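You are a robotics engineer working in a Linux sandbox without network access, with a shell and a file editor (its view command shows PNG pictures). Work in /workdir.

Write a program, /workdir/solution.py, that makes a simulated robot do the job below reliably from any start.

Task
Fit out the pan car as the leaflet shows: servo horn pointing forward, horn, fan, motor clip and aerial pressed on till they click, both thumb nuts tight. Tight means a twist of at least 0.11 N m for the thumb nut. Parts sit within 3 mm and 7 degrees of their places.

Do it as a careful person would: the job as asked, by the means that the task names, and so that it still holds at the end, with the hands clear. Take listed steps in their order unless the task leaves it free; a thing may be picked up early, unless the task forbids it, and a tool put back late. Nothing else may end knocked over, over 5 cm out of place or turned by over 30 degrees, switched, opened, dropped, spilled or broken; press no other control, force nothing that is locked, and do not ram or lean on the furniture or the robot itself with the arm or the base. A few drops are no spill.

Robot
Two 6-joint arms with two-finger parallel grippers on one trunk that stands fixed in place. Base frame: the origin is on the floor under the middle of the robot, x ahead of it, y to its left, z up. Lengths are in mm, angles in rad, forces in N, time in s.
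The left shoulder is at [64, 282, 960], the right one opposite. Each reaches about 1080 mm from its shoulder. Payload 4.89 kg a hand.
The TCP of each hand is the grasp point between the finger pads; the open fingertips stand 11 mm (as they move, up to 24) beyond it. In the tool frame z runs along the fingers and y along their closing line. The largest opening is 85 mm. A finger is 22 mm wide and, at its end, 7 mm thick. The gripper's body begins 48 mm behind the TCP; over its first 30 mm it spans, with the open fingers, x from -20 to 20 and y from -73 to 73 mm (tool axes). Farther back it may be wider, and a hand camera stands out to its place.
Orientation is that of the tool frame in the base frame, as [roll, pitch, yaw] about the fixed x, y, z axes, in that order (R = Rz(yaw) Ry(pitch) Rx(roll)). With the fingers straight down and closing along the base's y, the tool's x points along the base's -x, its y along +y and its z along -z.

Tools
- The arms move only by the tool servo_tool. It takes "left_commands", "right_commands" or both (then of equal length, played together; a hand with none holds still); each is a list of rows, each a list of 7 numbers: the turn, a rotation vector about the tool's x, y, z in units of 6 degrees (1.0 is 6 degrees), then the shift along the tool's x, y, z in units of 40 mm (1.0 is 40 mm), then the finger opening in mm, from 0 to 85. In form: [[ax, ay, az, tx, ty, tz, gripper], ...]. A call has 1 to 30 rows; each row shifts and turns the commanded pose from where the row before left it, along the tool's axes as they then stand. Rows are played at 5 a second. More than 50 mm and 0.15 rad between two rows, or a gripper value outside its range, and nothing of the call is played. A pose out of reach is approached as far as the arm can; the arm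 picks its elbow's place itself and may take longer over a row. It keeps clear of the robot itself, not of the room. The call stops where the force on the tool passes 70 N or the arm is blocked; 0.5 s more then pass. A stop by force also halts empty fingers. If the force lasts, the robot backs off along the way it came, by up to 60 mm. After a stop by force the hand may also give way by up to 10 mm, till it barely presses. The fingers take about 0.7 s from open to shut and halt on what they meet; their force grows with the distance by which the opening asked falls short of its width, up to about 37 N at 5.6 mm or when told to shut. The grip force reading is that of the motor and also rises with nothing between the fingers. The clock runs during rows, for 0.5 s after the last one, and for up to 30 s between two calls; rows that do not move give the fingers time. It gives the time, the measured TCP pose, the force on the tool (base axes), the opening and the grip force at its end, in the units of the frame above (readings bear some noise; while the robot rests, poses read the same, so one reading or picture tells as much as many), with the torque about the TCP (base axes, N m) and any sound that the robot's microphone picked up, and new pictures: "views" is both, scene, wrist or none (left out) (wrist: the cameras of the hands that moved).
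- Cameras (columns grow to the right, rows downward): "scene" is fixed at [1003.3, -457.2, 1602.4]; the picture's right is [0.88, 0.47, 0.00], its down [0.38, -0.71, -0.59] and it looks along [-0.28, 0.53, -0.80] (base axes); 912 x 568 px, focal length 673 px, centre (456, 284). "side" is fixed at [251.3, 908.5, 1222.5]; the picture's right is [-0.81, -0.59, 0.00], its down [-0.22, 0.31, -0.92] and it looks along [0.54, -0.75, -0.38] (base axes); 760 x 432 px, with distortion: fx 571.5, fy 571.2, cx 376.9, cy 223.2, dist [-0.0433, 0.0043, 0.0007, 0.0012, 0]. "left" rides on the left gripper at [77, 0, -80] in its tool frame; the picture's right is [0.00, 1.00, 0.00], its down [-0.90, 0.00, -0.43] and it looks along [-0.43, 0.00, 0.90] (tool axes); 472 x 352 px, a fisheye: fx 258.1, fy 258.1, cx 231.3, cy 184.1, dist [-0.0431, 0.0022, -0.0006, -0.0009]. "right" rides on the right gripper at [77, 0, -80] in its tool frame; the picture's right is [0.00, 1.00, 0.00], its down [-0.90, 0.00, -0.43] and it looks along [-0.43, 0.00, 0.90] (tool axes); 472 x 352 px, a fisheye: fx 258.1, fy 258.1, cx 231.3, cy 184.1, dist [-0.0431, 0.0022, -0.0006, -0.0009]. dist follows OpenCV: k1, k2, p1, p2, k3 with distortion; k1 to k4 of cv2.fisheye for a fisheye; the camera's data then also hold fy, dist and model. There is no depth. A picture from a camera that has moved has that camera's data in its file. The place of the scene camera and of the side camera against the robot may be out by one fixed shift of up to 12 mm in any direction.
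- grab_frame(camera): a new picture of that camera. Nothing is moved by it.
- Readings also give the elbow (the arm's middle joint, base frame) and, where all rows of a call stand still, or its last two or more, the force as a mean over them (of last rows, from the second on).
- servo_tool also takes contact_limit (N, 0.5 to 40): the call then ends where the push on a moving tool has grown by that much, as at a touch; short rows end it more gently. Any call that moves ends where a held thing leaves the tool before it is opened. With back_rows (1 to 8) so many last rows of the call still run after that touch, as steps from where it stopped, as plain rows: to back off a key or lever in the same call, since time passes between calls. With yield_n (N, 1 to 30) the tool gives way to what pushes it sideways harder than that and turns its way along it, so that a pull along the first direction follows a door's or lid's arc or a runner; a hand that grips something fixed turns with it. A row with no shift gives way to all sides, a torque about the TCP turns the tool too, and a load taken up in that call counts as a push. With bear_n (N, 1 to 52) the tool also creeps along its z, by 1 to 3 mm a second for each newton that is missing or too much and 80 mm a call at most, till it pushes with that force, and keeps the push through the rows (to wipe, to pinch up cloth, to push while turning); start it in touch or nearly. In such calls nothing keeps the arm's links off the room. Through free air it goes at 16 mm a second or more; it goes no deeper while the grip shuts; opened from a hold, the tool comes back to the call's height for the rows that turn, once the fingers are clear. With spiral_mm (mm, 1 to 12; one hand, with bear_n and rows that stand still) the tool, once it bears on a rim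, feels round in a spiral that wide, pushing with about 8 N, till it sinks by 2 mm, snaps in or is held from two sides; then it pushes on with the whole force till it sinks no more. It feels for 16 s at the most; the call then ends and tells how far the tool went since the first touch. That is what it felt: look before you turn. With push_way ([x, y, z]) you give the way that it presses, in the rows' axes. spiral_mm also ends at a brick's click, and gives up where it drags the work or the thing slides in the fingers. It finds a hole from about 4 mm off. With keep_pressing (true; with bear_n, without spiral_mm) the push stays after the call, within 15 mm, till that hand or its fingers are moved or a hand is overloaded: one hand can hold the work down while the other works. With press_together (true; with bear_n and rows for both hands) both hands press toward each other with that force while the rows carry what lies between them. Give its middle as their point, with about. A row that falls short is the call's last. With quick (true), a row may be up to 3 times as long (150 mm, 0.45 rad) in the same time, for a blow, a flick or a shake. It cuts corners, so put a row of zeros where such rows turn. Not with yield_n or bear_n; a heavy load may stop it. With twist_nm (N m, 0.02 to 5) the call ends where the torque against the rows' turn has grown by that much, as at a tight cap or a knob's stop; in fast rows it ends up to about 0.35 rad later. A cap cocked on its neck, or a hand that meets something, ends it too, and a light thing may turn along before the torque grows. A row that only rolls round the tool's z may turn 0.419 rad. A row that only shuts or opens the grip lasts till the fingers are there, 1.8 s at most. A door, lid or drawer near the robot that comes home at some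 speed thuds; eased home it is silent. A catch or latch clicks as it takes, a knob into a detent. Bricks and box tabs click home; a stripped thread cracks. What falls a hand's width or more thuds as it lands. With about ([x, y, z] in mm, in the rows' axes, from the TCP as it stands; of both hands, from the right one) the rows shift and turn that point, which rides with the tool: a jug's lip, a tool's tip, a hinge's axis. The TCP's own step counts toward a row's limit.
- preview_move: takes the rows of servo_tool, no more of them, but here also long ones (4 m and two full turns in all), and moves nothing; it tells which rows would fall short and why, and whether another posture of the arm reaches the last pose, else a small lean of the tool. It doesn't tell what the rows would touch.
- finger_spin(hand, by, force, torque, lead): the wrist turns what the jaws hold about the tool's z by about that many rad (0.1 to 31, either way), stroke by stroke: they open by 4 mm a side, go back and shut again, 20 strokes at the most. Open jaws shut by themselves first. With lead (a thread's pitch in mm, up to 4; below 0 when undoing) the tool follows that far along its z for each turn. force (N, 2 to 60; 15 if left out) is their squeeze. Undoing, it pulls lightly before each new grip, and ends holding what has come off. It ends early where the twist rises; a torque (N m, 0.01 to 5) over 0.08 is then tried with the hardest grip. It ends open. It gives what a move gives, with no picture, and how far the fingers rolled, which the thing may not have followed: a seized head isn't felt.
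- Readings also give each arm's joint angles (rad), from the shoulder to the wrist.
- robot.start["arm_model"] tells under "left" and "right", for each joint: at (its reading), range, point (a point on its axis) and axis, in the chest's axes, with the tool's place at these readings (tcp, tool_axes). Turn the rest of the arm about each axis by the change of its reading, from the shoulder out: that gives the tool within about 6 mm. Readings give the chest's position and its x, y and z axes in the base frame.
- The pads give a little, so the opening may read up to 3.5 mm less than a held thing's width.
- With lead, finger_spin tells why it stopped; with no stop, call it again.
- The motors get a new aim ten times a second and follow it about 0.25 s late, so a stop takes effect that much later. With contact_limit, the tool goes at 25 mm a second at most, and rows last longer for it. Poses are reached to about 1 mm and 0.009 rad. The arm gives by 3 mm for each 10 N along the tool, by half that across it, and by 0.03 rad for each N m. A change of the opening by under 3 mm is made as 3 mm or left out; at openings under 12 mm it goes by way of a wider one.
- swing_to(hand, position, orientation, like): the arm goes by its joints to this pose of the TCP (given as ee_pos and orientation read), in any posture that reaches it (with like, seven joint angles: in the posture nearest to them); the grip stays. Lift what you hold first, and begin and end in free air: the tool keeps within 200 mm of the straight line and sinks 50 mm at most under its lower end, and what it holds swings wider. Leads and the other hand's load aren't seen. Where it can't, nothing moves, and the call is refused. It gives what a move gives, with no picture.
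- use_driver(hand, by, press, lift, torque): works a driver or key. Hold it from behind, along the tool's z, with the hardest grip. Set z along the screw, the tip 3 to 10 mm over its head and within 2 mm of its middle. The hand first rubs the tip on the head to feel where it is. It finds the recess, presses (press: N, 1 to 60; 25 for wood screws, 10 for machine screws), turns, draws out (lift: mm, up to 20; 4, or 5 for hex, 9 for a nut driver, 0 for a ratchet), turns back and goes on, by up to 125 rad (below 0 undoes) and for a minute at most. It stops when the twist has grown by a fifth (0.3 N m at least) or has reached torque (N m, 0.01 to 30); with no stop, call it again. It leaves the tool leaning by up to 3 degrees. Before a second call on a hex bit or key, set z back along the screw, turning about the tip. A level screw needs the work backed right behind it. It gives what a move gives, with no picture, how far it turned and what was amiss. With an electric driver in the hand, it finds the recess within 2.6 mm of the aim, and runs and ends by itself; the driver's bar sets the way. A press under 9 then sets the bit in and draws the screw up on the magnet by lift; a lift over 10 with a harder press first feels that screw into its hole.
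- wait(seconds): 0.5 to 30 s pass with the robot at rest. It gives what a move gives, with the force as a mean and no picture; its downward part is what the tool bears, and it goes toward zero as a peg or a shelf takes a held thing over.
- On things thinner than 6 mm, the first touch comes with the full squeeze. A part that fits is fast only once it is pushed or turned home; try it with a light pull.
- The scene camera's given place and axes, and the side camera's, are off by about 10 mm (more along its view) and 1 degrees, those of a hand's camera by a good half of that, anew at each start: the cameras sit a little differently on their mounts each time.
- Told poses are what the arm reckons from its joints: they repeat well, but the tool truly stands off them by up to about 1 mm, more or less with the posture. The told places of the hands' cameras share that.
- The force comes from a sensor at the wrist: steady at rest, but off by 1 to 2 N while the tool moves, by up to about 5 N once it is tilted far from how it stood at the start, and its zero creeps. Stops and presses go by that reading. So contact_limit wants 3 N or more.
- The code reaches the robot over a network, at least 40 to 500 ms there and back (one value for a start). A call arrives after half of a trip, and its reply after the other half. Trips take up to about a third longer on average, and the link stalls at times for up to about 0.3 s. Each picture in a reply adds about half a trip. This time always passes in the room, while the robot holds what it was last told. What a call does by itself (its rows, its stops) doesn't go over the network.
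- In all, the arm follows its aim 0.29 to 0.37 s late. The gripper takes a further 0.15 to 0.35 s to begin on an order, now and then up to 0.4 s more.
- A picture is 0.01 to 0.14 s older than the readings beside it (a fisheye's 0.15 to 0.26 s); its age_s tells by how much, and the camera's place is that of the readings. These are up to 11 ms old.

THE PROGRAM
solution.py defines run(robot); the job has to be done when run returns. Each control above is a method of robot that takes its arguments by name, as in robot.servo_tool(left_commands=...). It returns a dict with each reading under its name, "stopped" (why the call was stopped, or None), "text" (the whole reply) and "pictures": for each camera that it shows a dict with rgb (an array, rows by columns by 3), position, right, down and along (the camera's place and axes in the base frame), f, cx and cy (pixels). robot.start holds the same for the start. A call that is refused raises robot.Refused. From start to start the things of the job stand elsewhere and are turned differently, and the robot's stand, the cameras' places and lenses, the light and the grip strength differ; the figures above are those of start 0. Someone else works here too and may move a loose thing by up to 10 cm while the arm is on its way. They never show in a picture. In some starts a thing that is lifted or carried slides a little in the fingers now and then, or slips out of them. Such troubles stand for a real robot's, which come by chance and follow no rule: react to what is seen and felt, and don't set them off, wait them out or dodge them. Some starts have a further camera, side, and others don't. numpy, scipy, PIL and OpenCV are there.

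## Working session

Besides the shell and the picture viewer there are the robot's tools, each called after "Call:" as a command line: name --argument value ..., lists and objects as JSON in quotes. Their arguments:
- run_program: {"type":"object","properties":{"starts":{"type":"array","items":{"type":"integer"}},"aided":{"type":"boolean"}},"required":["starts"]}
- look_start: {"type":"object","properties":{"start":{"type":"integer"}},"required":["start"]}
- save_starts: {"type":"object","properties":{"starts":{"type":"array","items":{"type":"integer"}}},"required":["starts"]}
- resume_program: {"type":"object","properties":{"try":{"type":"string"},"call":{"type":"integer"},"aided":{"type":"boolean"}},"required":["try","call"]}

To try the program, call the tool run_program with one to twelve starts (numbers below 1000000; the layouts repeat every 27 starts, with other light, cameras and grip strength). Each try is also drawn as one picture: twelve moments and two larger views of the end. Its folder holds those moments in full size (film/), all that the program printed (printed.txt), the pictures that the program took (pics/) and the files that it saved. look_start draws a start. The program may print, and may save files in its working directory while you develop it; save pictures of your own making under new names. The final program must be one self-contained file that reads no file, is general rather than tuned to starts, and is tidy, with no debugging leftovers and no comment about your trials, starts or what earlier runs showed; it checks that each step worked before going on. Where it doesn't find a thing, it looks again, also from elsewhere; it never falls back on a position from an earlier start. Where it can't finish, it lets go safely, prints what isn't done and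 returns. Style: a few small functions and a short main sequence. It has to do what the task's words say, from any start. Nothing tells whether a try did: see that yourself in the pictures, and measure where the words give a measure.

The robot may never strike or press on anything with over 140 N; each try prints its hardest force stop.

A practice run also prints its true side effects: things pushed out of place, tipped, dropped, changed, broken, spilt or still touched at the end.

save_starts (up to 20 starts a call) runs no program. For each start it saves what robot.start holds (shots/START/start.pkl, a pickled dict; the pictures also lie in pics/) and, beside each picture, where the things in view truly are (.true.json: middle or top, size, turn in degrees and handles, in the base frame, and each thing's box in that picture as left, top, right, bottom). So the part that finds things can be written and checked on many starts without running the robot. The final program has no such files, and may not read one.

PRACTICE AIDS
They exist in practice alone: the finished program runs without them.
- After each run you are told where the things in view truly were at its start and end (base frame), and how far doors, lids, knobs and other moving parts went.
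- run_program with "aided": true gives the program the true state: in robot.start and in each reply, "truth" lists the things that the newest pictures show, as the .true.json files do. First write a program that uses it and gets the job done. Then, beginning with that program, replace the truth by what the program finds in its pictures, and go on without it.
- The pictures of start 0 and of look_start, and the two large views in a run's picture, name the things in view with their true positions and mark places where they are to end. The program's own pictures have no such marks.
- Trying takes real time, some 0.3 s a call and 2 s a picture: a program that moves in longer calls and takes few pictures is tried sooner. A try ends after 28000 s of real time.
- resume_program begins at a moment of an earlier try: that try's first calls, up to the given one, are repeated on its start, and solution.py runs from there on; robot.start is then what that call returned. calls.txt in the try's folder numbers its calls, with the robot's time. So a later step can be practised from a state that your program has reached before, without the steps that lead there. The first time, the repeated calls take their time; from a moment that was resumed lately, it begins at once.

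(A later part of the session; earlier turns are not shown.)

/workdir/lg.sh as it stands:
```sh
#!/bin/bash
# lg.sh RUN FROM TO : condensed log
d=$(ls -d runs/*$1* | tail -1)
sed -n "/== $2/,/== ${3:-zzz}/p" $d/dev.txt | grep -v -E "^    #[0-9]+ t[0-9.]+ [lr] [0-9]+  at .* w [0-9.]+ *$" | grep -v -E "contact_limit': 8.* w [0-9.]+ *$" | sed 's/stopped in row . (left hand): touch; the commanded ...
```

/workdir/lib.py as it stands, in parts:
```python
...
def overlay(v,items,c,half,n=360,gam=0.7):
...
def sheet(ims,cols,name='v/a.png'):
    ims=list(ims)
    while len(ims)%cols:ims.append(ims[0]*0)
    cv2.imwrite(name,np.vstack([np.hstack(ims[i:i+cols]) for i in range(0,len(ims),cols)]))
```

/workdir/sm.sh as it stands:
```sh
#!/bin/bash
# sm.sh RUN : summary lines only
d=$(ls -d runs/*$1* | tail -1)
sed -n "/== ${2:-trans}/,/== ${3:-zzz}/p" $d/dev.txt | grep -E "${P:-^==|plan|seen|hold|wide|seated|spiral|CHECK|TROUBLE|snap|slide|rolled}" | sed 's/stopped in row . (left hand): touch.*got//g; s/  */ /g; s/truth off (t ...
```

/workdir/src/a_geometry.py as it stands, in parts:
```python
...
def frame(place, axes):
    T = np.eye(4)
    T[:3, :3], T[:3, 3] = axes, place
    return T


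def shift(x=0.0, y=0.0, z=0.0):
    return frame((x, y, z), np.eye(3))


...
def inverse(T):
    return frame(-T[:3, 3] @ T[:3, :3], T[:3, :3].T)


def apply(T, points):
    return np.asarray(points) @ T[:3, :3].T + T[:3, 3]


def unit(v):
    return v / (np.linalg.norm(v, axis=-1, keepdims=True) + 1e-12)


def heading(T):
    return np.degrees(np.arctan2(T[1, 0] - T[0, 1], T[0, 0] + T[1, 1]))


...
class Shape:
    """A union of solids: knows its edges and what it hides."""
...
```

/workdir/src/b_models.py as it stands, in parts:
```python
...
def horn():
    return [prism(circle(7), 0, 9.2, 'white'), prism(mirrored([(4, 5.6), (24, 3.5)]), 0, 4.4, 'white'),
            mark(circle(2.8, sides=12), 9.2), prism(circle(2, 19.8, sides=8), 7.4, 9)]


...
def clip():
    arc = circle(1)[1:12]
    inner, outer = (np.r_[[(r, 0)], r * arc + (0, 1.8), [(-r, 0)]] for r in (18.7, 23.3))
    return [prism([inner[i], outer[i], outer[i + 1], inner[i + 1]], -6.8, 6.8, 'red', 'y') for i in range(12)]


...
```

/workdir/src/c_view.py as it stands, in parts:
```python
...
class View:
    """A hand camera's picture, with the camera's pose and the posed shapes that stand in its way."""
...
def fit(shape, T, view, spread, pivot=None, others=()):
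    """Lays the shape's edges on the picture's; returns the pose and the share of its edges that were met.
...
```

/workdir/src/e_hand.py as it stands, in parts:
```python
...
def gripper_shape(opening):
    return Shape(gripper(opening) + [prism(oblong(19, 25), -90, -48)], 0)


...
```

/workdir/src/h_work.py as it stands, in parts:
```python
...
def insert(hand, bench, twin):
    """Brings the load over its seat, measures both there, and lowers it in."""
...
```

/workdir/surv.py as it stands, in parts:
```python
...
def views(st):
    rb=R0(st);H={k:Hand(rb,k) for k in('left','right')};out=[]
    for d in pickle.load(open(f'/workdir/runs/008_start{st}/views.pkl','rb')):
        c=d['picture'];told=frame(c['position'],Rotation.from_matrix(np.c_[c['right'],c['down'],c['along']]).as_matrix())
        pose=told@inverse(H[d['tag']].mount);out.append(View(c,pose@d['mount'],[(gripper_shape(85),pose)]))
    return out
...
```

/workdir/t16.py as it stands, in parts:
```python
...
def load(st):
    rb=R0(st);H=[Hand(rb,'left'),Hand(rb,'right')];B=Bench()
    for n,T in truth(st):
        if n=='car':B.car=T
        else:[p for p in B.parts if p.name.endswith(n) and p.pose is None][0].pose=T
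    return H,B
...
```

```bash
cd /workdir; export OMP_NUM_THREADS=1; cat > t27.py <<'EOF'
from surv import *
import os
H=Shape(horn(),1)
for d in sorted(glob.glob('runs/02[267]_*')):
    run=os.path.basename(d)
    ks=[k for k in pickle.load(open(d+'/views.pkl','rb')) if k['tag']=='hold' and k['width'] in(13,14) and abs(k['poses'][0][2,3]-740)<0.5]
    out=[]
    for k in ks:
        T=k['poses'][0]
        if np.linalg.norm(apply(T,(0,0,6))-(k['pose']@shift(z=22))[:3,3])>10:continue
        v=View(k['picture'],k['eye'],[(gripper_shape(k['width']),k['pose'])])
        along=unit(np.cross(k['pose'][:3,1],(0,0,1)));pv=frame(apply(T,(0,0,6)),np.c_[along,np.cross((0,0,1),along),(0,0,1)])
        r=[]
        for y in(2,10):
            P,m=fit(H,T,v,(1,0.3,.01,.01,.01,y),pv);r.append('%.2f %5.1f'%(m,heading(inverse(T)@P)))
        out.append(' / '.join(r))
    print(run,' | '.join(out))
EOF
python3 t27.py
```

```text
022_start11 0.30  -0.1 / 0.30  -0.1
022_start12 0.47   0.0 / 0.47   0.1
022_start13 0.33  -0.3 / 0.33  -0.4
022_start14 0.40  -0.2 / 0.40  -0.2
022_start17 0.47  -0.0 / 0.47  -0.0 | 0.38   0.2 / 0.38   0.2
022_start8 0.42   0.0 / 0.42  -0.1
026_start11 0.30   0.2 / 0.30   0.2
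026_start17 0.43  -0.1 / 0.42  -0.2 | 0.38   0.2 / 0.38   0.2
026_start20 0.35   0.2 / 0.35   0.2
026_start21 0.48   0.0 / 0.48   0.0
027_start16 0.45  -0.1 / 0.45  -0.1
027_start24 0.27   0.2 / 0.27   0.2
027_start25 0.44   0.1 / 0.44   0.1
027_start26 0.32  -0.1 / 0.32  -0.0
027_start27 0.23   5.4 / 0.30  22.1 | 0.22   2.6 / 0.39 -20.0 | 0.35  -0.0 / 0.35  -0.0
027_start29 0.35   0.1 / 0.35   0.1
027_start30 0.40   0.0 / 0.40   0.0
027_start31 0.48   0.0 / 0.48   0.0
```

```bash
cd /workdir; tail -2 runs/027_start30/calls.txt | cut -c1-200
```

```text
373 1244.4 s servo_tool
374 1249.6 s servo_tool
```

Call:
run_program --starts '[28,32,33,34,35,36,37,57]' --aided true

```text
start 28: the program ran to its end; ended at 1318 s after 384 calls; force stops 0; side effects: none; picture: runs/028_start28/film.png
truly, at the start (base frame, mm): pan car chassis middle [854.0, 107.0, 769.0], turned -93.0 degrees; steering servo middle [695.0, 360.0, 761.0], turned 80.0 degrees; radio receiver middle [665.0, 463.0, 748.0], turned 169.0 degrees; speed controller middle [699.0, 37.0, 752.0], turned -36.0 degrees; lap transponder middle [671.0, -123.0, 747.0], turned 64.0 degrees; short race battery middle [844.0, -311.0, 752.0], turned 81.0 degrees; battery strap middle [716.0, -71.0, 745.0], turned 175.0 degrees; foam bumper middle [963.0, 353.0, 749.0], turned -88.0 degrees; bumper brace middle [905.0, 427.0, 744.0], turned -93.0 degrees; brushless motor middle [1026.0, -214.0, 758.0], turned -27.0 degrees; servo horn middle [1009.0, 421.0, 745.0], turned 149.0 degrees; cooling fan middle [804.0, -214.0, 745.0], turned -12.0 degrees; motor clip middle [653.0, 246.0, 747.0], turned 20.0 degrees; aerial mast middle [670.0, 419.0, 782.0], turned -116.0 degrees; thumb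 nut middle [968.0, -202.0, 746.0], turned -60.0 degrees; thumb nut middle [890.0, -100.0, 746.0], turned -67.0 degrees
truly, at the end (base frame, mm): pan car chassis middle [842.0, 113.0, 769.0], turned -93.0 degrees; steering servo middle [835.0, 184.0, 770.0], turned -93.0 degrees; radio receiver middle [805.0, 138.0, 757.0], turned 87.0 degrees; speed controller middle [877.0, 135.0, 761.0], turned -93.0 degrees; lap transponder middle [847.0, 227.0, 767.0], turned 87.0 degrees; short race battery middle [839.0, 73.0, 761.0], turned 87.0 degrees; battery strap middle [840.0, 72.0, 779.0], turned -92.0 degrees; foam bumper middle [850.0, 275.0, 758.0], turned -93.0 degrees; bumper brace middle [850.0, 269.0, 771.0], turned -93.0 degrees; brushless motor middle [843.0, 4.0, 769.0], turned -93.0 degrees; servo horn middle [846.0, 192.0, 792.0], turned -96.0 degrees; cooling fan middle [877.0, 135.0, 774.0], turned -3.0 degrees; motor clip middle [818.0, 5.0, 780.0], turned -94.0 degrees; aerial mast middle [839.0, 137.0, 794.0], turned -152.0 degrees; thumb nut middle [900.0, 69.0, 784.0], turned -36.0 degrees; thumb nut middle [780.0, 75.0, 784.0], turned -120.0 degrees
horn: it does not show in its seat
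left thumb nut: the fingers did not shut on it
The car is fitted out.

start 32: the program ran to its end; ended at 365 s after 132 calls; force stops 0; side effects: none; picture: runs/028_start32/film.png
truly, at the start (base frame, mm): pan car chassis middle [855.0, 200.0, 769.0], turned -89.0 degrees; steering servo middle [1031.0, 517.0, 761.0], turned 69.0 degrees; radio receiver middle [804.0, 455.0, 748.0], turned -59.0 degrees; speed controller middle [669.0, 1.0, 752.0], turned -91.0 degrees; lap transponder middle [674.0, 98.0, 747.0], turned 47.0 degrees; short race battery middle [724.0, -235.0, 752.0], turned 65.0 degrees; battery strap middle [854.0, -124.0, 745.0], turned -15.0 degrees; foam bumper middle [723.0, 569.0, 749.0], turned -2.0 degrees; bumper brace middle [911.0, 496.0, 744.0], turned -26.0 degrees; brushless motor middle [949.0, -196.0, 758.0], turned 160.0 degrees; servo horn middle [738.0, 416.0, 745.0], turned -100.0 degrees; cooling fan middle [783.0, -144.0, 745.0], turned 7.0 degrees; motor clip middle [718.0, 88.0, 747.0], turned 91.0 degrees; aerial mast middle [675.0, 432.0, 782.0], turned -111.0 degrees; thumb nut middle [958.0, -71.0, 746.0], turned -106.0 degrees; thumb nut middle [686.0, -127.0, 746.0], turned 105.0 degrees
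truly, at the end (base frame, mm): pan car chassis middle [855.0, 200.0, 769.0], turned -89.0 degrees; steering servo middle [844.0, 271.0, 770.0], turned -89.0 degrees; radio receiver middle [817.0, 224.0, 757.0], turned -90.0 degrees; speed controller middle [889.0, 224.0, 761.0], turned -89.0 degrees; lap transponder middle [853.0, 314.0, 767.0], turned 89.0 degrees; short race battery middle [724.0, -235.0, 752.0], turned 65.0 degrees; battery strap middle [854.0, -124.0, 745.0], turned -15.0 degrees; foam bumper middle [723.0, 569.0, 749.0], turned -2.0 degrees; bumper brace middle [911.0, 496.0, 744.0], turned -26.0 degrees; brushless motor middle [949.0, -196.0, 758.0], turned 160.0 degrees; servo horn middle [854.0, 280.0, 792.0], turned -92.0 degrees; cooling fan middle [819.0, 1.0, 752.0], turned 0.0 degrees; motor clip middle [718.0, 88.0, 747.0], turned 91.0 degrees; aerial mast middle [675.0, 432.0, 782.0], turned -111.0 degrees; thumb nut middle [958.0, -71.0, 746.0], turned -106.0 degrees; thumb nut middle [686.0, -127.0, 746.0], turned 105.0 degrees
servo: it slipped from the fingers
speed controller: it slipped from the fingers
fan: it slipped from the fingers
fan: no grasp reaches it
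fan: no grasp reaches it
fan: no grasp reaches it
fan: no grasp reaches it
fan: no grasp reaches it
Giving up: no grasp reaches it.
Not done: fan, motor, motor clip, battery, strap, left thumb nut, right thumb nut, foam bumper, brace, aerial.

start 33: the program ran to its end; ended at 1129 s after 343 calls; force stops 0; side effects: none; picture: runs/028_start33/film.png
truly, at the start (base frame, mm): pan car chassis middle [822.0, 182.0, 769.0], turned -89.0 degrees; steering servo middle [881.0, 566.0, 761.0], turned -82.0 degrees; radio receiver middle [966.0, 203.0, 748.0], turned 171.0 degrees; speed controller middle [674.0, -41.0, 752.0], turned -165.0 degrees; lap transponder middle [682.0, 326.0, 747.0], turned 81.0 degrees; short race battery middle [877.0, -143.0, 752.0], turned 7.0 degrees; battery strap middle [707.0, -250.0, 745.0], turned 76.0 degrees; foam bumper middle [678.0, 519.0, 749.0], turned 172.0 degrees; bumper brace middle [852.0, 415.0, 744.0], turned 68.0 degrees; brushless motor middle [766.0, -121.0, 758.0], turned -66.0 degrees; servo horn middle [971.0, 347.0, 745.0], turned -85.0 degrees; cooling fan middle [650.0, 172.0, 745.0], turned 71.0 degrees; motor clip middle [680.0, -122.0, 747.0], turned 57.0 degrees; aerial mast middle [737.0, 486.0, 782.0], turned -124.0 degrees; thumb nut middle [942.0, -168.0, 746.0], turned 74.0 degrees; thumb nut middle [1048.0, -131.0, 746.0], turned 154.0 degrees
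truly, at the end (base frame, mm): pan car chassis middle [822.0, 180.0, 769.0], turned -89.0 degrees; steering servo middle [810.0, 251.0, 770.0], turned -89.0 degrees; radio receiver middle [784.0, 203.0, 757.0], turned 91.0 degrees; speed controller middle [855.0, 204.0, 761.0], turned -88.0 degrees; lap transponder middle [819.0, 294.0, 767.0], turned 91.0 degrees; short race battery middle [824.0, 139.0, 762.0], turned -89.0 degrees; battery strap middle [823.0, 140.0, 779.0], turned 92.0 degrees; foam bumper middle [818.0, 341.0, 758.0], turned -89.0 degrees; bumper brace middle [818.0, 336.0, 771.0], turned 92.0 degrees; brushless motor middle [830.0, 71.0, 769.0], turned -89.0 degrees; servo horn middle [820.0, 260.0, 792.0], turned -88.0 degrees; cooling fan middle [855.0, 204.0, 774.0], turned 92.0 degrees; motor clip middle [806.0, 71.0, 780.0], turned -88.0 degrees; aerial mast middle [817.0, 203.0, 794.0], turned -154.0 degrees; thumb nut middle [763.0, 138.0, 784.0], turned 89.0 degrees; thumb nut middle [883.0, 141.0, 784.0], turned 178.0 degrees
The car is fitted out.

start 34: the program ran to its end; ended at 1155 s after 336 calls; force stops 0; side effects: none; picture: runs/028_start34/film.png
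truly, at the start (base frame, mm): pan car chassis middle [885.0, 244.0, 769.0], turned -90.0 degrees; steering servo middle [1047.0, 426.0, 761.0], turned 61.0 degrees; radio receiver middle [726.0, 138.0, 748.0], turned -71.0 degrees; speed controller middle [668.0, 188.0, 752.0], turned -146.0 degrees; lap transponder middle [673.0, 299.0, 747.0], turned -157.0 degrees; short race battery middle [935.0, -118.0, 752.0], turned -23.0 degrees; battery strap middle [806.0, -203.0, 745.0], turned 21.0 degrees; foam bumper middle [819.0, 582.0, 749.0], turned 97.0 degrees; bumper brace middle [690.0, 600.0, 744.0], turned -62.0 degrees; brushless motor middle [685.0, -241.0, 758.0], turned 9.0 degrees; servo horn middle [793.0, 500.0, 745.0], turned 7.0 degrees; cooling fan middle [713.0, 36.0, 745.0], turned -35.0 degrees; motor clip middle [664.0, -40.0, 747.0], turned -167.0 degrees; aerial mast middle [700.0, 407.0, 782.0], turned -124.0 degrees; thumb nut middle [969.0, 35.0, 746.0], turned 61.0 degrees; thumb nut middle [678.0, 110.0, 746.0], turned 36.0 degrees
truly, at the end (base frame, mm): pan car chassis middle [884.0, 244.0, 769.0], turned -90.0 degrees; steering servo middle [874.0, 316.0, 770.0], turned -90.0 degrees; radio receiver middle [846.0, 267.0, 757.0], turned -90.0 degrees; speed controller middle [919.0, 267.0, 761.0], turned -90.0 degrees; lap transponder middle [884.0, 358.0, 767.0], turned -90.0 degrees; short race battery middle [884.0, 203.0, 762.0], turned -90.0 degrees; battery strap middle [885.0, 203.0, 779.0], turned 91.0 degrees; foam bumper middle [884.0, 405.0, 758.0], turned -90.0 degrees; bumper brace middle [884.0, 400.0, 771.0], turned -90.0 degrees; brushless motor middle [890.0, 135.0, 769.0], turned -90.0 degrees; servo horn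 middle [884.0, 324.0, 792.0], turned -90.0 degrees; cooling fan middle [919.0, 267.0, 774.0], turned 0.0 degrees; motor clip middle [866.0, 135.0, 780.0], turned 91.0 degrees; aerial mast middle [880.0, 267.0, 794.0], turned -139.0 degrees; thumb nut middle [824.0, 203.0, 784.0], turned 57.0 degrees; thumb nut middle [944.0, 203.0, 784.0], turned 51.0 degrees
brace: the fingers did not shut on it
The car is fitted out.

start 35: the program ran to its end; ended at 1242 s after 417 calls; force stops 0; side effects: none; picture: runs/028_start35/film.png
truly, at the start (base frame, mm): pan car chassis middle [893.0, 211.0, 769.0], turned -93.0 degrees; steering servo middle [739.0, 356.0, 761.0], turned 17.0 degrees; radio receiver middle [679.0, 406.0, 748.0], turned -178.0 degrees; speed controller middle [722.0, 120.0, 752.0], turned 26.0 degrees; lap transponder middle [872.0, 608.0, 747.0], turned 46.0 degrees; short race battery middle [945.0, -25.0, 752.0], turned -94.0 degrees; battery strap middle [844.0, -216.0, 745.0], turned 55.0 degrees; foam bumper middle [874.0, 440.0, 749.0], turned -106.0 degrees; bumper brace middle [697.0, 613.0, 744.0], turned -115.0 degrees; brushless motor middle [701.0, -42.0, 758.0], turned -35.0 degrees; servo horn middle [709.0, 531.0, 745.0], turned 121.0 degrees; cooling fan middle [642.0, 68.0, 745.0], turned 102.0 degrees; motor clip middle [664.0, 304.0, 747.0], turned 99.0 degrees; aerial mast middle [746.0, 544.0, 782.0], turned -90.0 degrees; thumb nut middle [892.0, -142.0, 746.0], turned 122.0 degrees; thumb nut middle [946.0, -101.0, 746.0], turned -27.0 degrees
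truly, at the end (base frame, mm): pan car chassis middle [875.0, 218.0, 769.0], turned -95.0 degrees; steering servo middle [872.0, 289.0, 770.0], turned -95.0 degrees; radio receiver middle [840.0, 244.0, 757.0], turned 85.0 degrees; speed controller middle [911.0, 237.0, 761.0], turned 85.0 degrees; lap transponder middle [885.0, 331.0, 767.0], turned 85.0 degrees; short race battery middle [872.0, 177.0, 761.0], turned -95.0 degrees; battery strap middle [871.0, 177.0, 779.0], turned 85.0 degrees; foam bumper middle [889.0, 379.0, 758.0], turned -95.0 degrees; bumper brace middle [888.0, 373.0, 771.0], turned -95.0 degrees; brushless motor middle [873.0, 109.0, 769.0], turned -95.0 degrees; servo horn middle [882.0, 297.0, 792.0], turned -93.0 degrees; cooling fan middle [911.0, 237.0, 774.0], turned 86.0 degrees; motor clip middle [847.0, 111.0, 780.0], turned 85.0 degrees; aerial mast middle [873.0, 241.0, 794.0], turned -109.0 degrees; thumb nut middle [931.0, 172.0, 784.0], turned 152.0 degrees; thumb nut middle [812.0, 182.0, 784.0], turned -6.0 degrees
transponder: the fingers did not shut on it
motor clip: stopped in row 22 (left hand): the held thing left the tool; the commanded pose is now the measured one
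motor clip: the fingers did not shut on it
motor clip: the fingers did not shut on it
motor clip: the fingers did not shut on it
motor clip: the fingers did not shut on it
The car is fitted out.

start 36: the program ran to its end; ended at 1188 s after 373 calls; force stops 0; side effects: none; picture: runs/028_start36/film.png
truly, at the start (base frame, mm): pan car chassis middle [845.0, 116.0, 769.0], turned -90.0 degrees; steering servo middle [669.0, 238.0, 761.0], turned 29.0 degrees; radio receiver middle [653.0, 387.0, 748.0], turned 84.0 degrees; speed controller middle [660.0, -159.0, 752.0], turned -138.0 degrees; lap transponder middle [664.0, 39.0, 747.0], turned 23.0 degrees; short race battery middle [964.0, -120.0, 752.0], turned 82.0 degrees; battery strap middle [897.0, -313.0, 745.0], turned -15.0 degrees; foam bumper middle [871.0, 377.0, 749.0], turned 19.0 degrees; bumper brace middle [1005.0, 105.0, 744.0], turned -4.0 degrees; brushless motor middle [652.0, -56.0, 758.0], turned 178.0 degrees; servo horn middle [797.0, 497.0, 745.0], turned -82.0 degrees; cooling fan middle [666.0, 150.0, 745.0], turned 119.0 degrees; motor clip middle [804.0, -243.0, 747.0], turned -68.0 degrees; aerial mast middle [790.0, 350.0, 782.0], turned -95.0 degrees; thumb nut middle [892.0, -201.0, 746.0], turned 13.0 degrees; thumb nut middle [727.0, -232.0, 746.0], turned -106.0 degrees
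truly, at the end (base frame, mm): pan car chassis middle [844.0, 115.0, 769.0], turned -90.0 degrees; steering servo middle [835.0, 186.0, 770.0], turned -90.0 degrees; radio receiver middle [806.0, 139.0, 757.0], turned 90.0 degrees; speed controller middle [879.0, 139.0, 761.0], turned -90.0 degrees; lap transponder middle [844.0, 229.0, 767.0], turned 90.0 degrees; short race battery middle [845.0, 75.0, 761.0], turned 90.0 degrees; battery strap middle [845.0, 75.0, 779.0], turned -90.0 degrees; foam bumper middle [844.0, 277.0, 758.0], turned -90.0 degrees; bumper brace middle [844.0, 271.0, 771.0], turned -90.0 degrees; brushless motor middle [850.0, 7.0, 769.0], turned 90.0 degrees; servo horn middle [845.0, 195.0, 792.0], turned -91.0 degrees; cooling fan middle [879.0, 139.0, 774.0], turned 90.0 degrees; motor clip middle [826.0, 7.0, 780.0], turned 90.0 degrees; aerial mast middle [840.0, 139.0, 794.0], turned -113.0 degrees; thumb nut middle [784.0, 75.0, 784.0], turned 29.0 degrees; thumb nut middle [904.0, 75.0, 784.0], turned -70.0 degrees
The car is fitted out.

start 37: the program ran to its end; ended at 1094 s after 321 calls; force stops 0; side effects: none; picture: runs/028_start37/film.png
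truly, at the start (base frame, mm): pan car chassis middle [829.0, 313.0, 769.0], turned -88.0 degrees; steering servo middle [709.0, 732.0, 761.0], turned 151.0 degrees; radio receiver middle [675.0, 332.0, 748.0], turned 5.0 degrees; speed controller middle [719.0, 552.0, 752.0], turned -20.0 degrees; lap transponder middle [977.0, 345.0, 747.0], turned 85.0 degrees; short race battery middle [926.0, 34.0, 752.0], turned -104.0 degrees; battery strap middle [981.0, 182.0, 745.0], turned 1.0 degrees; foam bumper middle [864.0, 567.0, 749.0], turned -104.0 degrees; bumper brace middle [874.0, 653.0, 744.0], turned 85.0 degrees; brushless motor middle [697.0, 57.0, 758.0], turned -176.0 degrees; servo horn middle [681.0, 482.0, 745.0], turned 22.0 degrees; cooling fan middle [808.0, -44.0, 745.0], turned -24.0 degrees; motor clip middle [670.0, 400.0, 747.0], turned 101.0 degrees; aerial mast middle [748.0, 623.0, 782.0], turned -114.0 degrees; thumb nut middle [674.0, 142.0, 746.0], turned 104.0 degrees; thumb nut middle [643.0, 63.0, 746.0], turned -51.0 degrees
truly, at the end (base frame, mm): pan car chassis middle [828.0, 315.0, 769.0], turned -88.0 degrees; steering servo middle [815.0, 386.0, 770.0], turned -88.0 degrees; radio receiver middle [790.0, 336.0, 757.0], turned 92.0 degrees; speed controller middle [862.0, 339.0, 761.0], turned -88.0 degrees; lap transponder middle [824.0, 428.0, 767.0], turned 92.0 degrees; short race battery middle [829.0, 274.0, 762.0], turned -88.0 degrees; battery strap middle [830.0, 274.0, 779.0], turned 92.0 degrees; foam bumper middle [823.0, 476.0, 758.0], turned -88.0 degrees; bumper brace middle [823.0, 470.0, 771.0], turned 92.0 degrees; brushless motor middle [838.0, 206.0, 769.0], turned -88.0 degrees; servo horn middle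 [825.0, 395.0, 792.0], turned -87.0 degrees; cooling fan middle [862.0, 339.0, 774.0], turned 2.0 degrees; motor clip middle [813.0, 206.0, 780.0], turned -88.0 degrees; aerial mast middle [823.0, 338.0, 794.0], turned -142.0 degrees; thumb nut middle [769.0, 272.0, 784.0], turned 118.0 degrees; thumb nut middle [889.0, 276.0, 784.0], turned -37.0 degrees
motor clip: it slipped from the fingers
The car is fitted out.

start 57: the program ran to its end; ended at 1168 s after 370 calls; force stops 0; side effects: none; picture: runs/028_start57/film.png
truly, at the start (base frame, mm): pan car chassis middle [858.0, 155.0, 769.0], turned -93.0 degrees; steering servo middle [697.0, 10.0, 761.0], turned 65.0 degrees; radio receiver middle [671.0, 365.0, 748.0], turned 179.0 degrees; speed controller middle [702.0, 294.0, 752.0], turned 74.0 degrees; lap transponder middle [829.0, 485.0, 747.0], turned -123.0 degrees; short race battery middle [829.0, -226.0, 752.0], turned 134.0 degrees; battery strap middle [927.0, -164.0, 745.0], turned 8.0 degrees; foam bumper middle [862.0, 399.0, 749.0], turned -91.0 degrees; bumper brace middle [792.0, 557.0, 744.0], turned 82.0 degrees; brushless motor middle [697.0, -192.0, 758.0], turned 18.0 degrees; servo horn middle [736.0, 515.0, 745.0], turned 0.0 degrees; cooling fan middle [681.0, -115.0, 745.0], turned -163.0 degrees; motor clip middle [867.0, -64.0, 747.0], turned 27.0 degrees; aerial mast middle [701.0, 417.0, 782.0], turned -61.0 degrees; thumb nut middle [708.0, -40.0, 746.0], turned -1.0 degrees; thumb nut middle [993.0, -22.0, 746.0], turned 41.0 degrees
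truly, at the end (base frame, mm): pan car chassis middle [859.0, 153.0, 769.0], turned -92.0 degrees; steering servo middle [852.0, 226.0, 770.0], turned -92.0 degrees; radio receiver middle [822.0, 179.0, 757.0], turned 87.0 degrees; speed controller middle [895.0, 176.0, 761.0], turned 88.0 degrees; lap transponder middle [864.0, 267.0, 767.0], turned -93.0 degrees; short race battery middle [858.0, 113.0, 762.0], turned 88.0 degrees; battery strap middle [858.0, 112.0, 779.0], turned -92.0 degrees; foam bumper middle [867.0, 315.0, 758.0], turned -92.0 degrees; bumper brace middle [866.0, 309.0, 771.0], turned 87.0 degrees; brushless motor middle [861.0, 45.0, 769.0], turned -92.0 degrees; servo horn middle [863.0, 234.0, 792.0], turned -91.0 degrees; cooling fan middle [895.0, 176.0, 774.0], turned -93.0 degrees; motor clip middle [836.0, 46.0, 780.0], turned 88.0 degrees; aerial mast middle [856.0, 177.0, 794.0], turned -80.0 degrees; thumb nut middle [798.0, 115.0, 784.0], turned 12.0 degrees; thumb nut middle [918.0, 110.0, 784.0], turned 81.0 degrees
motor: it slipped from the fingers
The car is fitted out.
```

```bash
cd /workdir; cp -r src bak/src_028; W=220 ./lg.sh 028_start32 fan | head -24; echo; W=230 ./lg.sh 028_start35 "motor clip" battery | grep -v "^ find"
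```

```text
== fan
 plan fan 0.24 left tilts 0.0 0.27 grasp [-0. -0. 25.71] to [888.28 224.43 768.31]
 find fan [0.55 0.56 0.55] [1. 1. 1.] [ 783.71 -144.05 740. -0. 0. 7.39]
 seen 0.56 [ 1.28 -0.08 -0. -0. 0. -2.18] truth off (tool) [ 0.7 0.2 -0. ]
 hold 0.29 [ 0.21 -0.02 -0. ] [ 0. -0. 0.3] truth off (tool) [ 0.5 0.2 -0. ]
 #123 t324.5 l 17 at [847. 79.4 825.5] err [ -41.4 -145. 9.4] F [ 0.7 0.3 -0.6] w 0.0 STOP stopped in row 9 (left hand): the held thing left the tool; the commanded pose is now the measured one
 TROUBLE fan it slipped from the fingers
 find fan [0.09 0.42 0.39 0.51 0.39 0. 0.42] [ 1. 1. 1. -1. -1. -1. 1.] [-13. 21. 21. 18. 5. 0. 20.] [822.62 -0.51 740. 0. 0. 10.37]
 plan fan 0.61 left tilts 10.0 10.27 grasp [ 0. 3.68 26.89] to [888.28 224.43 768.31]
 find fan [0.37 0.43 0.36 0.37 0.49 0.31 0.37] [ 1. -1. 1. 1. -1. -0. 1.] [ 3. 8. 4. 3. 13. 8. 3.] [ 818.54 0.97 750. -180. -0.69 0. ]
 seen 0.49 [ -3.75 2.19 10. 137.81 115.79 0. ] truth off (tool) [ 0.8 -0.1 -7. ]
 TROUBLE fan no grasp reaches it
 find fan [0.62 0.4 0.4 0.62 0.62 0.42] [-1. 1. 1. -1. -1. 1.] [25. 5. 9. 25. 25. 13.] [818.73 0.41 750. 180. -1.08 -0. ]
 TROUBLE fan no grasp reaches it
 find fan [0.61 0.4 0.62 0.4 0.61 0.41] [-1. 1. -1. 1. -1. 1.] [23. 10. 25. 8. 25. 11.] [ 818.24 0.57 750. -179.99 1.35 0. ]
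 TROUBLE fan no grasp reaches it
 find fan [0.63 0.42 0.63 0.63 0.42 0.47] [-1. 1. -1. -1. 1. 1.] [27. 13. 27. 27. 13. 26.] [817.71 1.46 750. 180. -0.64 -0. ]
 TROUBLE fan no grasp reaches it
 find fan [0.61 0.41 0.41 0.61 0.62 0.43] [-1. 1. 1. -1. -1. 1.] [24. 10. 16. 25. 25. 16.] [818.11 0.85 750. 128.22 126.33 -0. ]
 TROUBLE fan no grasp reaches it
== END

== motor clip
 plan motor clip 8.27 left tilts 0.0 0.0 grasp [ -0. -18.68 6.4 ] to [736.87 256.27 746.8 ]
 seen 0.71 [ 0.34 -0. 0.69 -0. -0.49 -0. ] truth off (tool) [ 0.3 0.2 -0.2]
 hold 0.48 [0.26 0.18 0. ] [ 0. -0. 0.19] truth off (tool) [ 0.1 0. -0.2]
 #144 t351.4 l 22 at [731.1 252.6 783.3] err [ 0.1 -0.2 -0.4] F [-0.1 -0.3 0.3] w 24.9 STOP stopped in row 22 (left hand): the held thing left the tool; the commanded pose is now the measured one
 TROUBLE motor clip stopped in row 22 (left hand): the held thing left the tool; the commanded pose is now the measured one
 plan motor clip 9.22 left tilts 0.0 0.0 grasp [ 0. -20.41 22.8 ] to [738.55 250. 746.8 ]
 seen 0.76 [ 1.15 0. 0.11 0. -0.48 0. ] truth off (tool) [ 0.4 0.4 -0.2]
 TROUBLE motor clip the fingers did not shut on it
 plan motor clip 9.22 left tilts 0.0 0.0 grasp [ 0. -20.41 22.8 ] to [738.55 250. 746.8 ]
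 seen 0.74 [ 0.43 -0. 0.69 0. 0.25 0. ] truth off (tool) [-0.1 0.1 -0.2]
 TROUBLE motor clip the fingers did not shut on it
 plan motor clip 9.22 left tilts 0.0 0.0 grasp [ 0. -20.41 22.8 ] to [738.55 250. 746.8 ]
 seen 0.74 [ 0.19 -0. 0.89 0. -0.25 0. ] truth off (tool) [ 0.1 0.6 -0.2]
 TROUBLE motor clip the fingers did not shut on it
 plan motor clip 9.22 left tilts 0.0 0.0 grasp [ 0. -20.41 22.8 ] to [738.55 250. 746.8 ]
 seen 0.74 [ 0.68 0. 0.43 -0. 0.31 -0. ] truth off (tool) [ 0.4 -0. -0.2]
 TROUBLE motor clip the fingers did not shut on it
 plan motor clip 8.93 left tilts 30.0 30.0 grasp [ -0. -18.31 -2.44] to [738.55 250. 746.8 ]
 seen 0.67 [ 0.73 0. 0.65 -0. -0.03 -0. ] truth off (tool) [-0.1 0.2 -0.3]
 hold 0.57 [-0.18 -0.24 -0.1 ] [-0.51 -0. 0.89] truth off (tool) [ 0.1 0.2 -0.2]
 #191 t457.9 l 2 {'contact_limit': 4} at [740.5 249.8 765.6] err [-0.2 -0.3 3.2] F [ 0.1 -1.9 2.4] w 46.4 STOP 
 plan motor clip 5.38 left tilts 30.0 60.0 grasp [ -0. -17.91 21.93] to [726. 250. 740.]
 seen 0.69 [-0.24 0. -0.03 -0. 1.79 -0. ] truth off (tool) [-0.1 -0.2 -0.2]
 hold 0.44 [-0.45 -0.1 0.26] [-0.15 0. -0.26] truth off (tool) [ 0.4 0. -0.4]
 #202 t482.2 l 2 {'contact_limit': 4} at [726.7 232.3 762.3] err [0.4 0.2 3. ] F [-2.5 -2.6 -3.1] w 46.4 STOP 
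 plan motor clip 0.37 left tilts 0.0 0.06 grasp [-0. 0. 44.99] to [866.72 104.94 767.11]
 seen 0.78 [-1.25 -0.34 -0. -0. 0. -0.06] truth off (tool) [-1.3 0.3 -0.4]
 hold 0.75 [-0.69 -0.07 0. ] [-0. -0. -0.37] truth off (tool) [-0.6 0.4 -0.4]
 wide 0.66 [ 1.85 -0.04 -3.59] [ 0.03 1.43 -0.12]
 hold 0.37 [ 0.04 0. -0.01] [-0. 0.05 0. ] truth off (tool) [ 0.1 0.1 -0.2]
 car 0.35 [ 0.33 -0.21 -0.76 -0.04 0.06 -0.18]
 #214 t509.0 l 2 {'contact_limit': 5} at [867. 105.8 813.1] err [ 0.2 -0.1 10.7] F [-0.6 -0.6 1.5] w 14.1 STOP 
 seated [0. 0. 1.71]
 #215 t511.3 l 8 {'bear_n': 18} at [867.4 105.6 812.8] err [ 0.6 -0.3 -0.3] F [-2.4 -1. 17.8] w 14.1 
 #217 t514.5 l 8 {'bear_n': 32} at [866.9 105.5 811.2] err [ 0.1 -0.4 -1.6] F [-7.9 2.4 30.7] w 14.1 heard: snap
 car 0.36 [-0.38 0.43 0.19 -0.01 0.12 0.28]
 CHECK motor clip 0.63 [-0.11 0.13 0.17 0.43 0.05 -0.62] 0.76 
== battery
```

```bash
cd /workdir; W=200 ./lg.sh 028_start35 transponder servo | head -8;  W=200 ./lg.sh 028_start34 brace aerial | head -8; W=200 ./lg.sh 028_start28 "left thumb" "right th" | head -12; W=200 ./sm.sh 028_start28 horn speed
```

```text
== transponder
 plan transponder 0.27 left tilts 0.0 0.0 grasp [-0. -0. 29.4] to [896.37 323.85 760.49]
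 find transponder [0.7 0.7 0.32] [1. 1. 1.] [872.26 608.12 740. -0. -0. 45.96]
 seen 0.7 [ 0.8 -0.7 -0. -0. 0. 1.26] truth off (tool) [ 0.1 -0.3 -0.2]
 TROUBLE transponder the fingers did not shut on it
 find transponder [0. 0.71 0.36] [1. 1. 1.] [921.64 534.49 740. -0. -0. 47.17]
 plan transponder 0.32 left tilts 0.0 0.0 grasp [ 0. -0. 29.26] to [896.37 323.85 760.49]
 find transponder [0.74 0.74] [1. 1.] [922.64 534.76 740. 0. -0. 46.38]
== brace
 plan brace 0.21 left tilts 0.0 0.37 grasp [-0. -0. 25.9] to [883.57 399.73 767.33]
 find brace [0.66 0.66] [1. 1.] [690.4 599.55 740. -0. -0. 118.06]
 seen 0.66 [-0.47 -0.01 0. -0. -0. 0.1 ] truth off (tool) [0.1 0.6 0.3]
 TROUBLE brace the fingers did not shut on it
 find brace [0. 0.71] [1. 1.] [709.07 657. 740. 0. 0. 120.66]
 plan brace 0.21 left tilts 0.0 0.37 grasp [-0. -0. 25.9] to [883.57 399.73 767.33]
 find brace [0.67 0.67] [1. 1.] [709.74 656.67 740. 0. 0. 120.64]
== left thumb nut
 plan left thumb nut 1.43 right tilts 0.0 0.0 grasp [-0. -0. 26.38] to [ 700. -150. 740.]
 find left thumb nut [0.62 0.61] [1. 1.] [ 890.11 -101.21 740. 0. 0. 10.67]
 seen 0.62 [-0.46 -0.9 -0. 0. -0. -1.7 ] truth off (tool) [-1.1 0.5 0.5]
 hold 0.35 [ 0.15 -0.12 0. ] [-0. -0. -0.1] truth off (tool) [-1.6 -0.4 -0.5]
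 #231 t629.3 r 2 {'contact_limit': 4} at [ 700.8 -150.5 767.5] err [ 0.5 -0.4 3.7] F [ 0.3 -0.5 2.4] w 18.5 STOP stopped in row 2 (right hand): touch; the commanded pose now lies on the row's line, as
 plan left thumb nut 0.16 left tilts 0.0 0.19 grasp [-0. -0. 26.38] to [791.51 67.56 781.23]
 find left thumb nut [0.68 0.68] [1. 1.] [ 701.26 -151.19 740. 0. -0. -75.84]
 seen 0.68 [ 1.48 0.91 0. 0. -0. -0.84] truth off (tool) [-0. 1.4 0.5]
 TROUBLE left thumb nut the fingers did not shut on it
 find left thumb nut [0. 0.6] [1. 1.] [695.17 -75.03 740. 0. 0. 0.1 ]
 plan left thumb nut 0.16 left tilts 0.0 0.19 grasp [ 0. 0. 26.38] to [791.51 67.56 781.23]
== horn
 seen 0.55 [-0.94 -0.32 0 0 0 0.65] tr [1.1 0.6 -0.4]
 plan horn 4.64 left tilts 0.0 0.08 grasp [0 0 29.48] to [857.42 177.21 787.68]
 seen 0.6 [6.38 6.24 0 0 0 -5 ] tr [1.1 0.5 -0.4]
 plan horn 0.64 left tilts 0.0 0.08 grasp [0 0 29.48] to [857.42 177.21 787.68]
 seen 0.62 [-0.48 -0.04 0 0 0 -0.08] tr [0.6 0.7 -0.4]
 hold 0.36 [-0.56 -0.04 0 ] [0 0 0.5] tr [1.1 0.8 -0.4]
 wide 0.38 [0.82 0.03 -1.18] [0 -1.75 -0.05]
 hold 0.28 [0 0 0.01] [0 -0.07 -0.01] tr [-0.4 0 -1.4]
 seated [0 0 2.54]
 CHECK horn 0.6 [-0.32 0.64 1.73 1.23 2.33 -4.48] 0.76 loose
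 TROUBLE horn it does not show in its seat
 CHECK horn 0.56 [-0.55 0.12 1.67 0.93 1.17 -1.89] 0.84 loose
 CHECK horn 0.59 [-0.62 0.04 1.84 0.38 1.14 -2.18] 0.82 loose
 #75 t232.7 l 8 {'bear_n': 32} at [858.3 176.6 820.9] err [1.2 -0.1 -1.4] F [-4.1 0.6 33.1] w 0.0 heard: snap
 CHECK horn 0.64 [-0.91 0.3 0.08 -0.41 -0.47 -2.77] 0.86 
== speed controller
```

```bash
cd /workdir; grep -B3 "motor clip the fingers did not" runs/028_start35/dev.txt | head -4 | cut -c1-200; python3 - <<'EOF'
import pickle,cv2,numpy as np,glob
v=pickle.load(open('runs/028_start32/views.pkl','rb'))
k=[x for x in v if x['tag'] not in('survey','prior')]
n=len(k);print(n,[x['tag'] for x in k[-7:]])
ims=[cv2.resize(k[i]['picture']['rgb'][:,:,::-1],(708,528),interpolation=cv2.INTER_CUBIC) for i in (n-6,n-1)]
cv2.imwrite('v/a.png',(np.clip(np.hstack(ims)/200,0,1)**0.7*255).astype(np.uint8))
EOF
```

```text
    #150 t369.1 l 2 {'contact_limit': 8} at [749.  286.5 767.1] err [ 0.  -0.2 -0.1] F [ 0.1 -0.6  0.6] w 14.7  
    #151 t370.7 l 3  at [749.  286.5 767. ] err [ 0.  -0.2 -0.2] F [ 0.1 -0.9  0.5] w 7.9  
    #152 t371.8 l 2  at [749.  286.5 767. ] err [ 0.  -0.2 -0.2] F [-0.1 -0.5  1.1] w 7.9  
  TROUBLE motor clip the fingers did not shut on it
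47 ['hold', 'again', 'seen', 'again', 'again', 'again', 'again']
```

View /workdir/v/a.png

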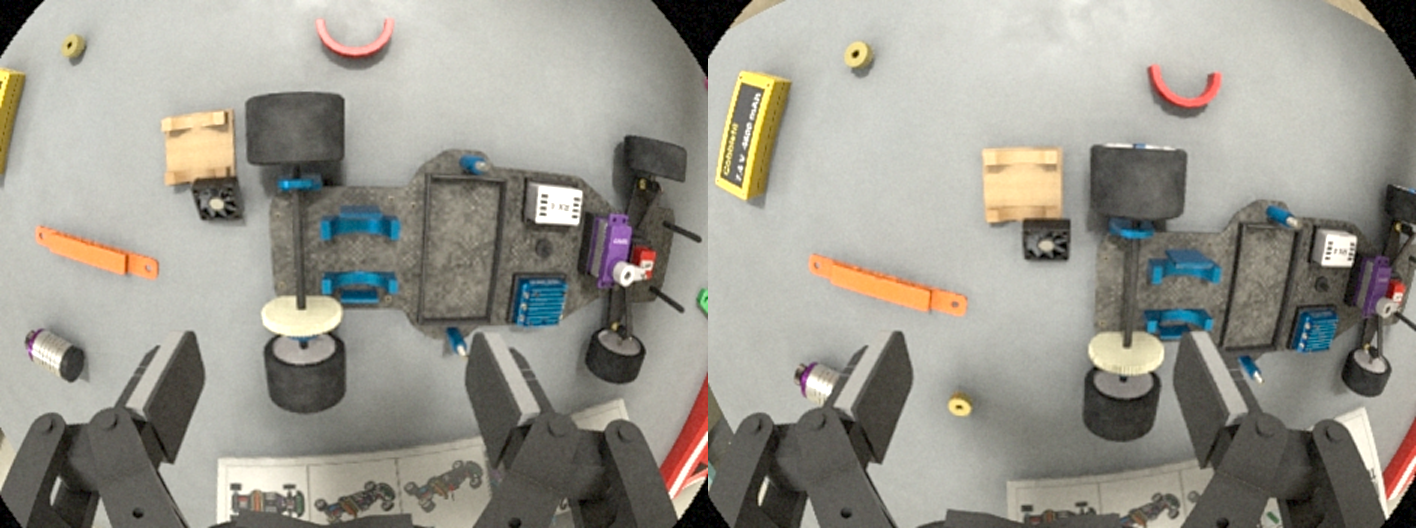

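```bash
cd /workdir; python3 - <<'EOF'
import json,glob
f=sorted(glob.glob('shots/5/pics/*.true.json'))[0]
for f in sorted(glob.glob('shots/5/pics/*.true.json')):
    t=[t for t in json.load(open(f))['things'] if 'clip' in t['name']]
    if t:print(str(t[0])[:500]);break
import pickle,cv2,numpy as np
v=pickle.load(open('runs/028_start32/views.pkl','rb'))
k=[i for i,x in enumerate([x for x in v if x['tag'] not in('survey','prior')])]
kk=[x for x in v if x['tag'] not in('survey','prior')]
import sys;sys.path.insert(0,'.')
from lib import *
ims=[]
for i,c in ((39,(783,-144,745)),(42,(819,1,752)),(46,(819,1,752))):
    x=kk[i];ims.append(overlay(View(x['picture'],x['eye']),[],c,32,400,0.55))
sheet(ims,3)
EOF
```

```text
{'name': 'motor clip', 'centre': [718.0, 88.0, 747.0], 'size': [47.0, 14.0, 25.0], 'yaw': 91.0, 'tilt': 90, 'foot_top_z': [740.0, 754.0], 'box': [98, 147, 122, 162]}
```

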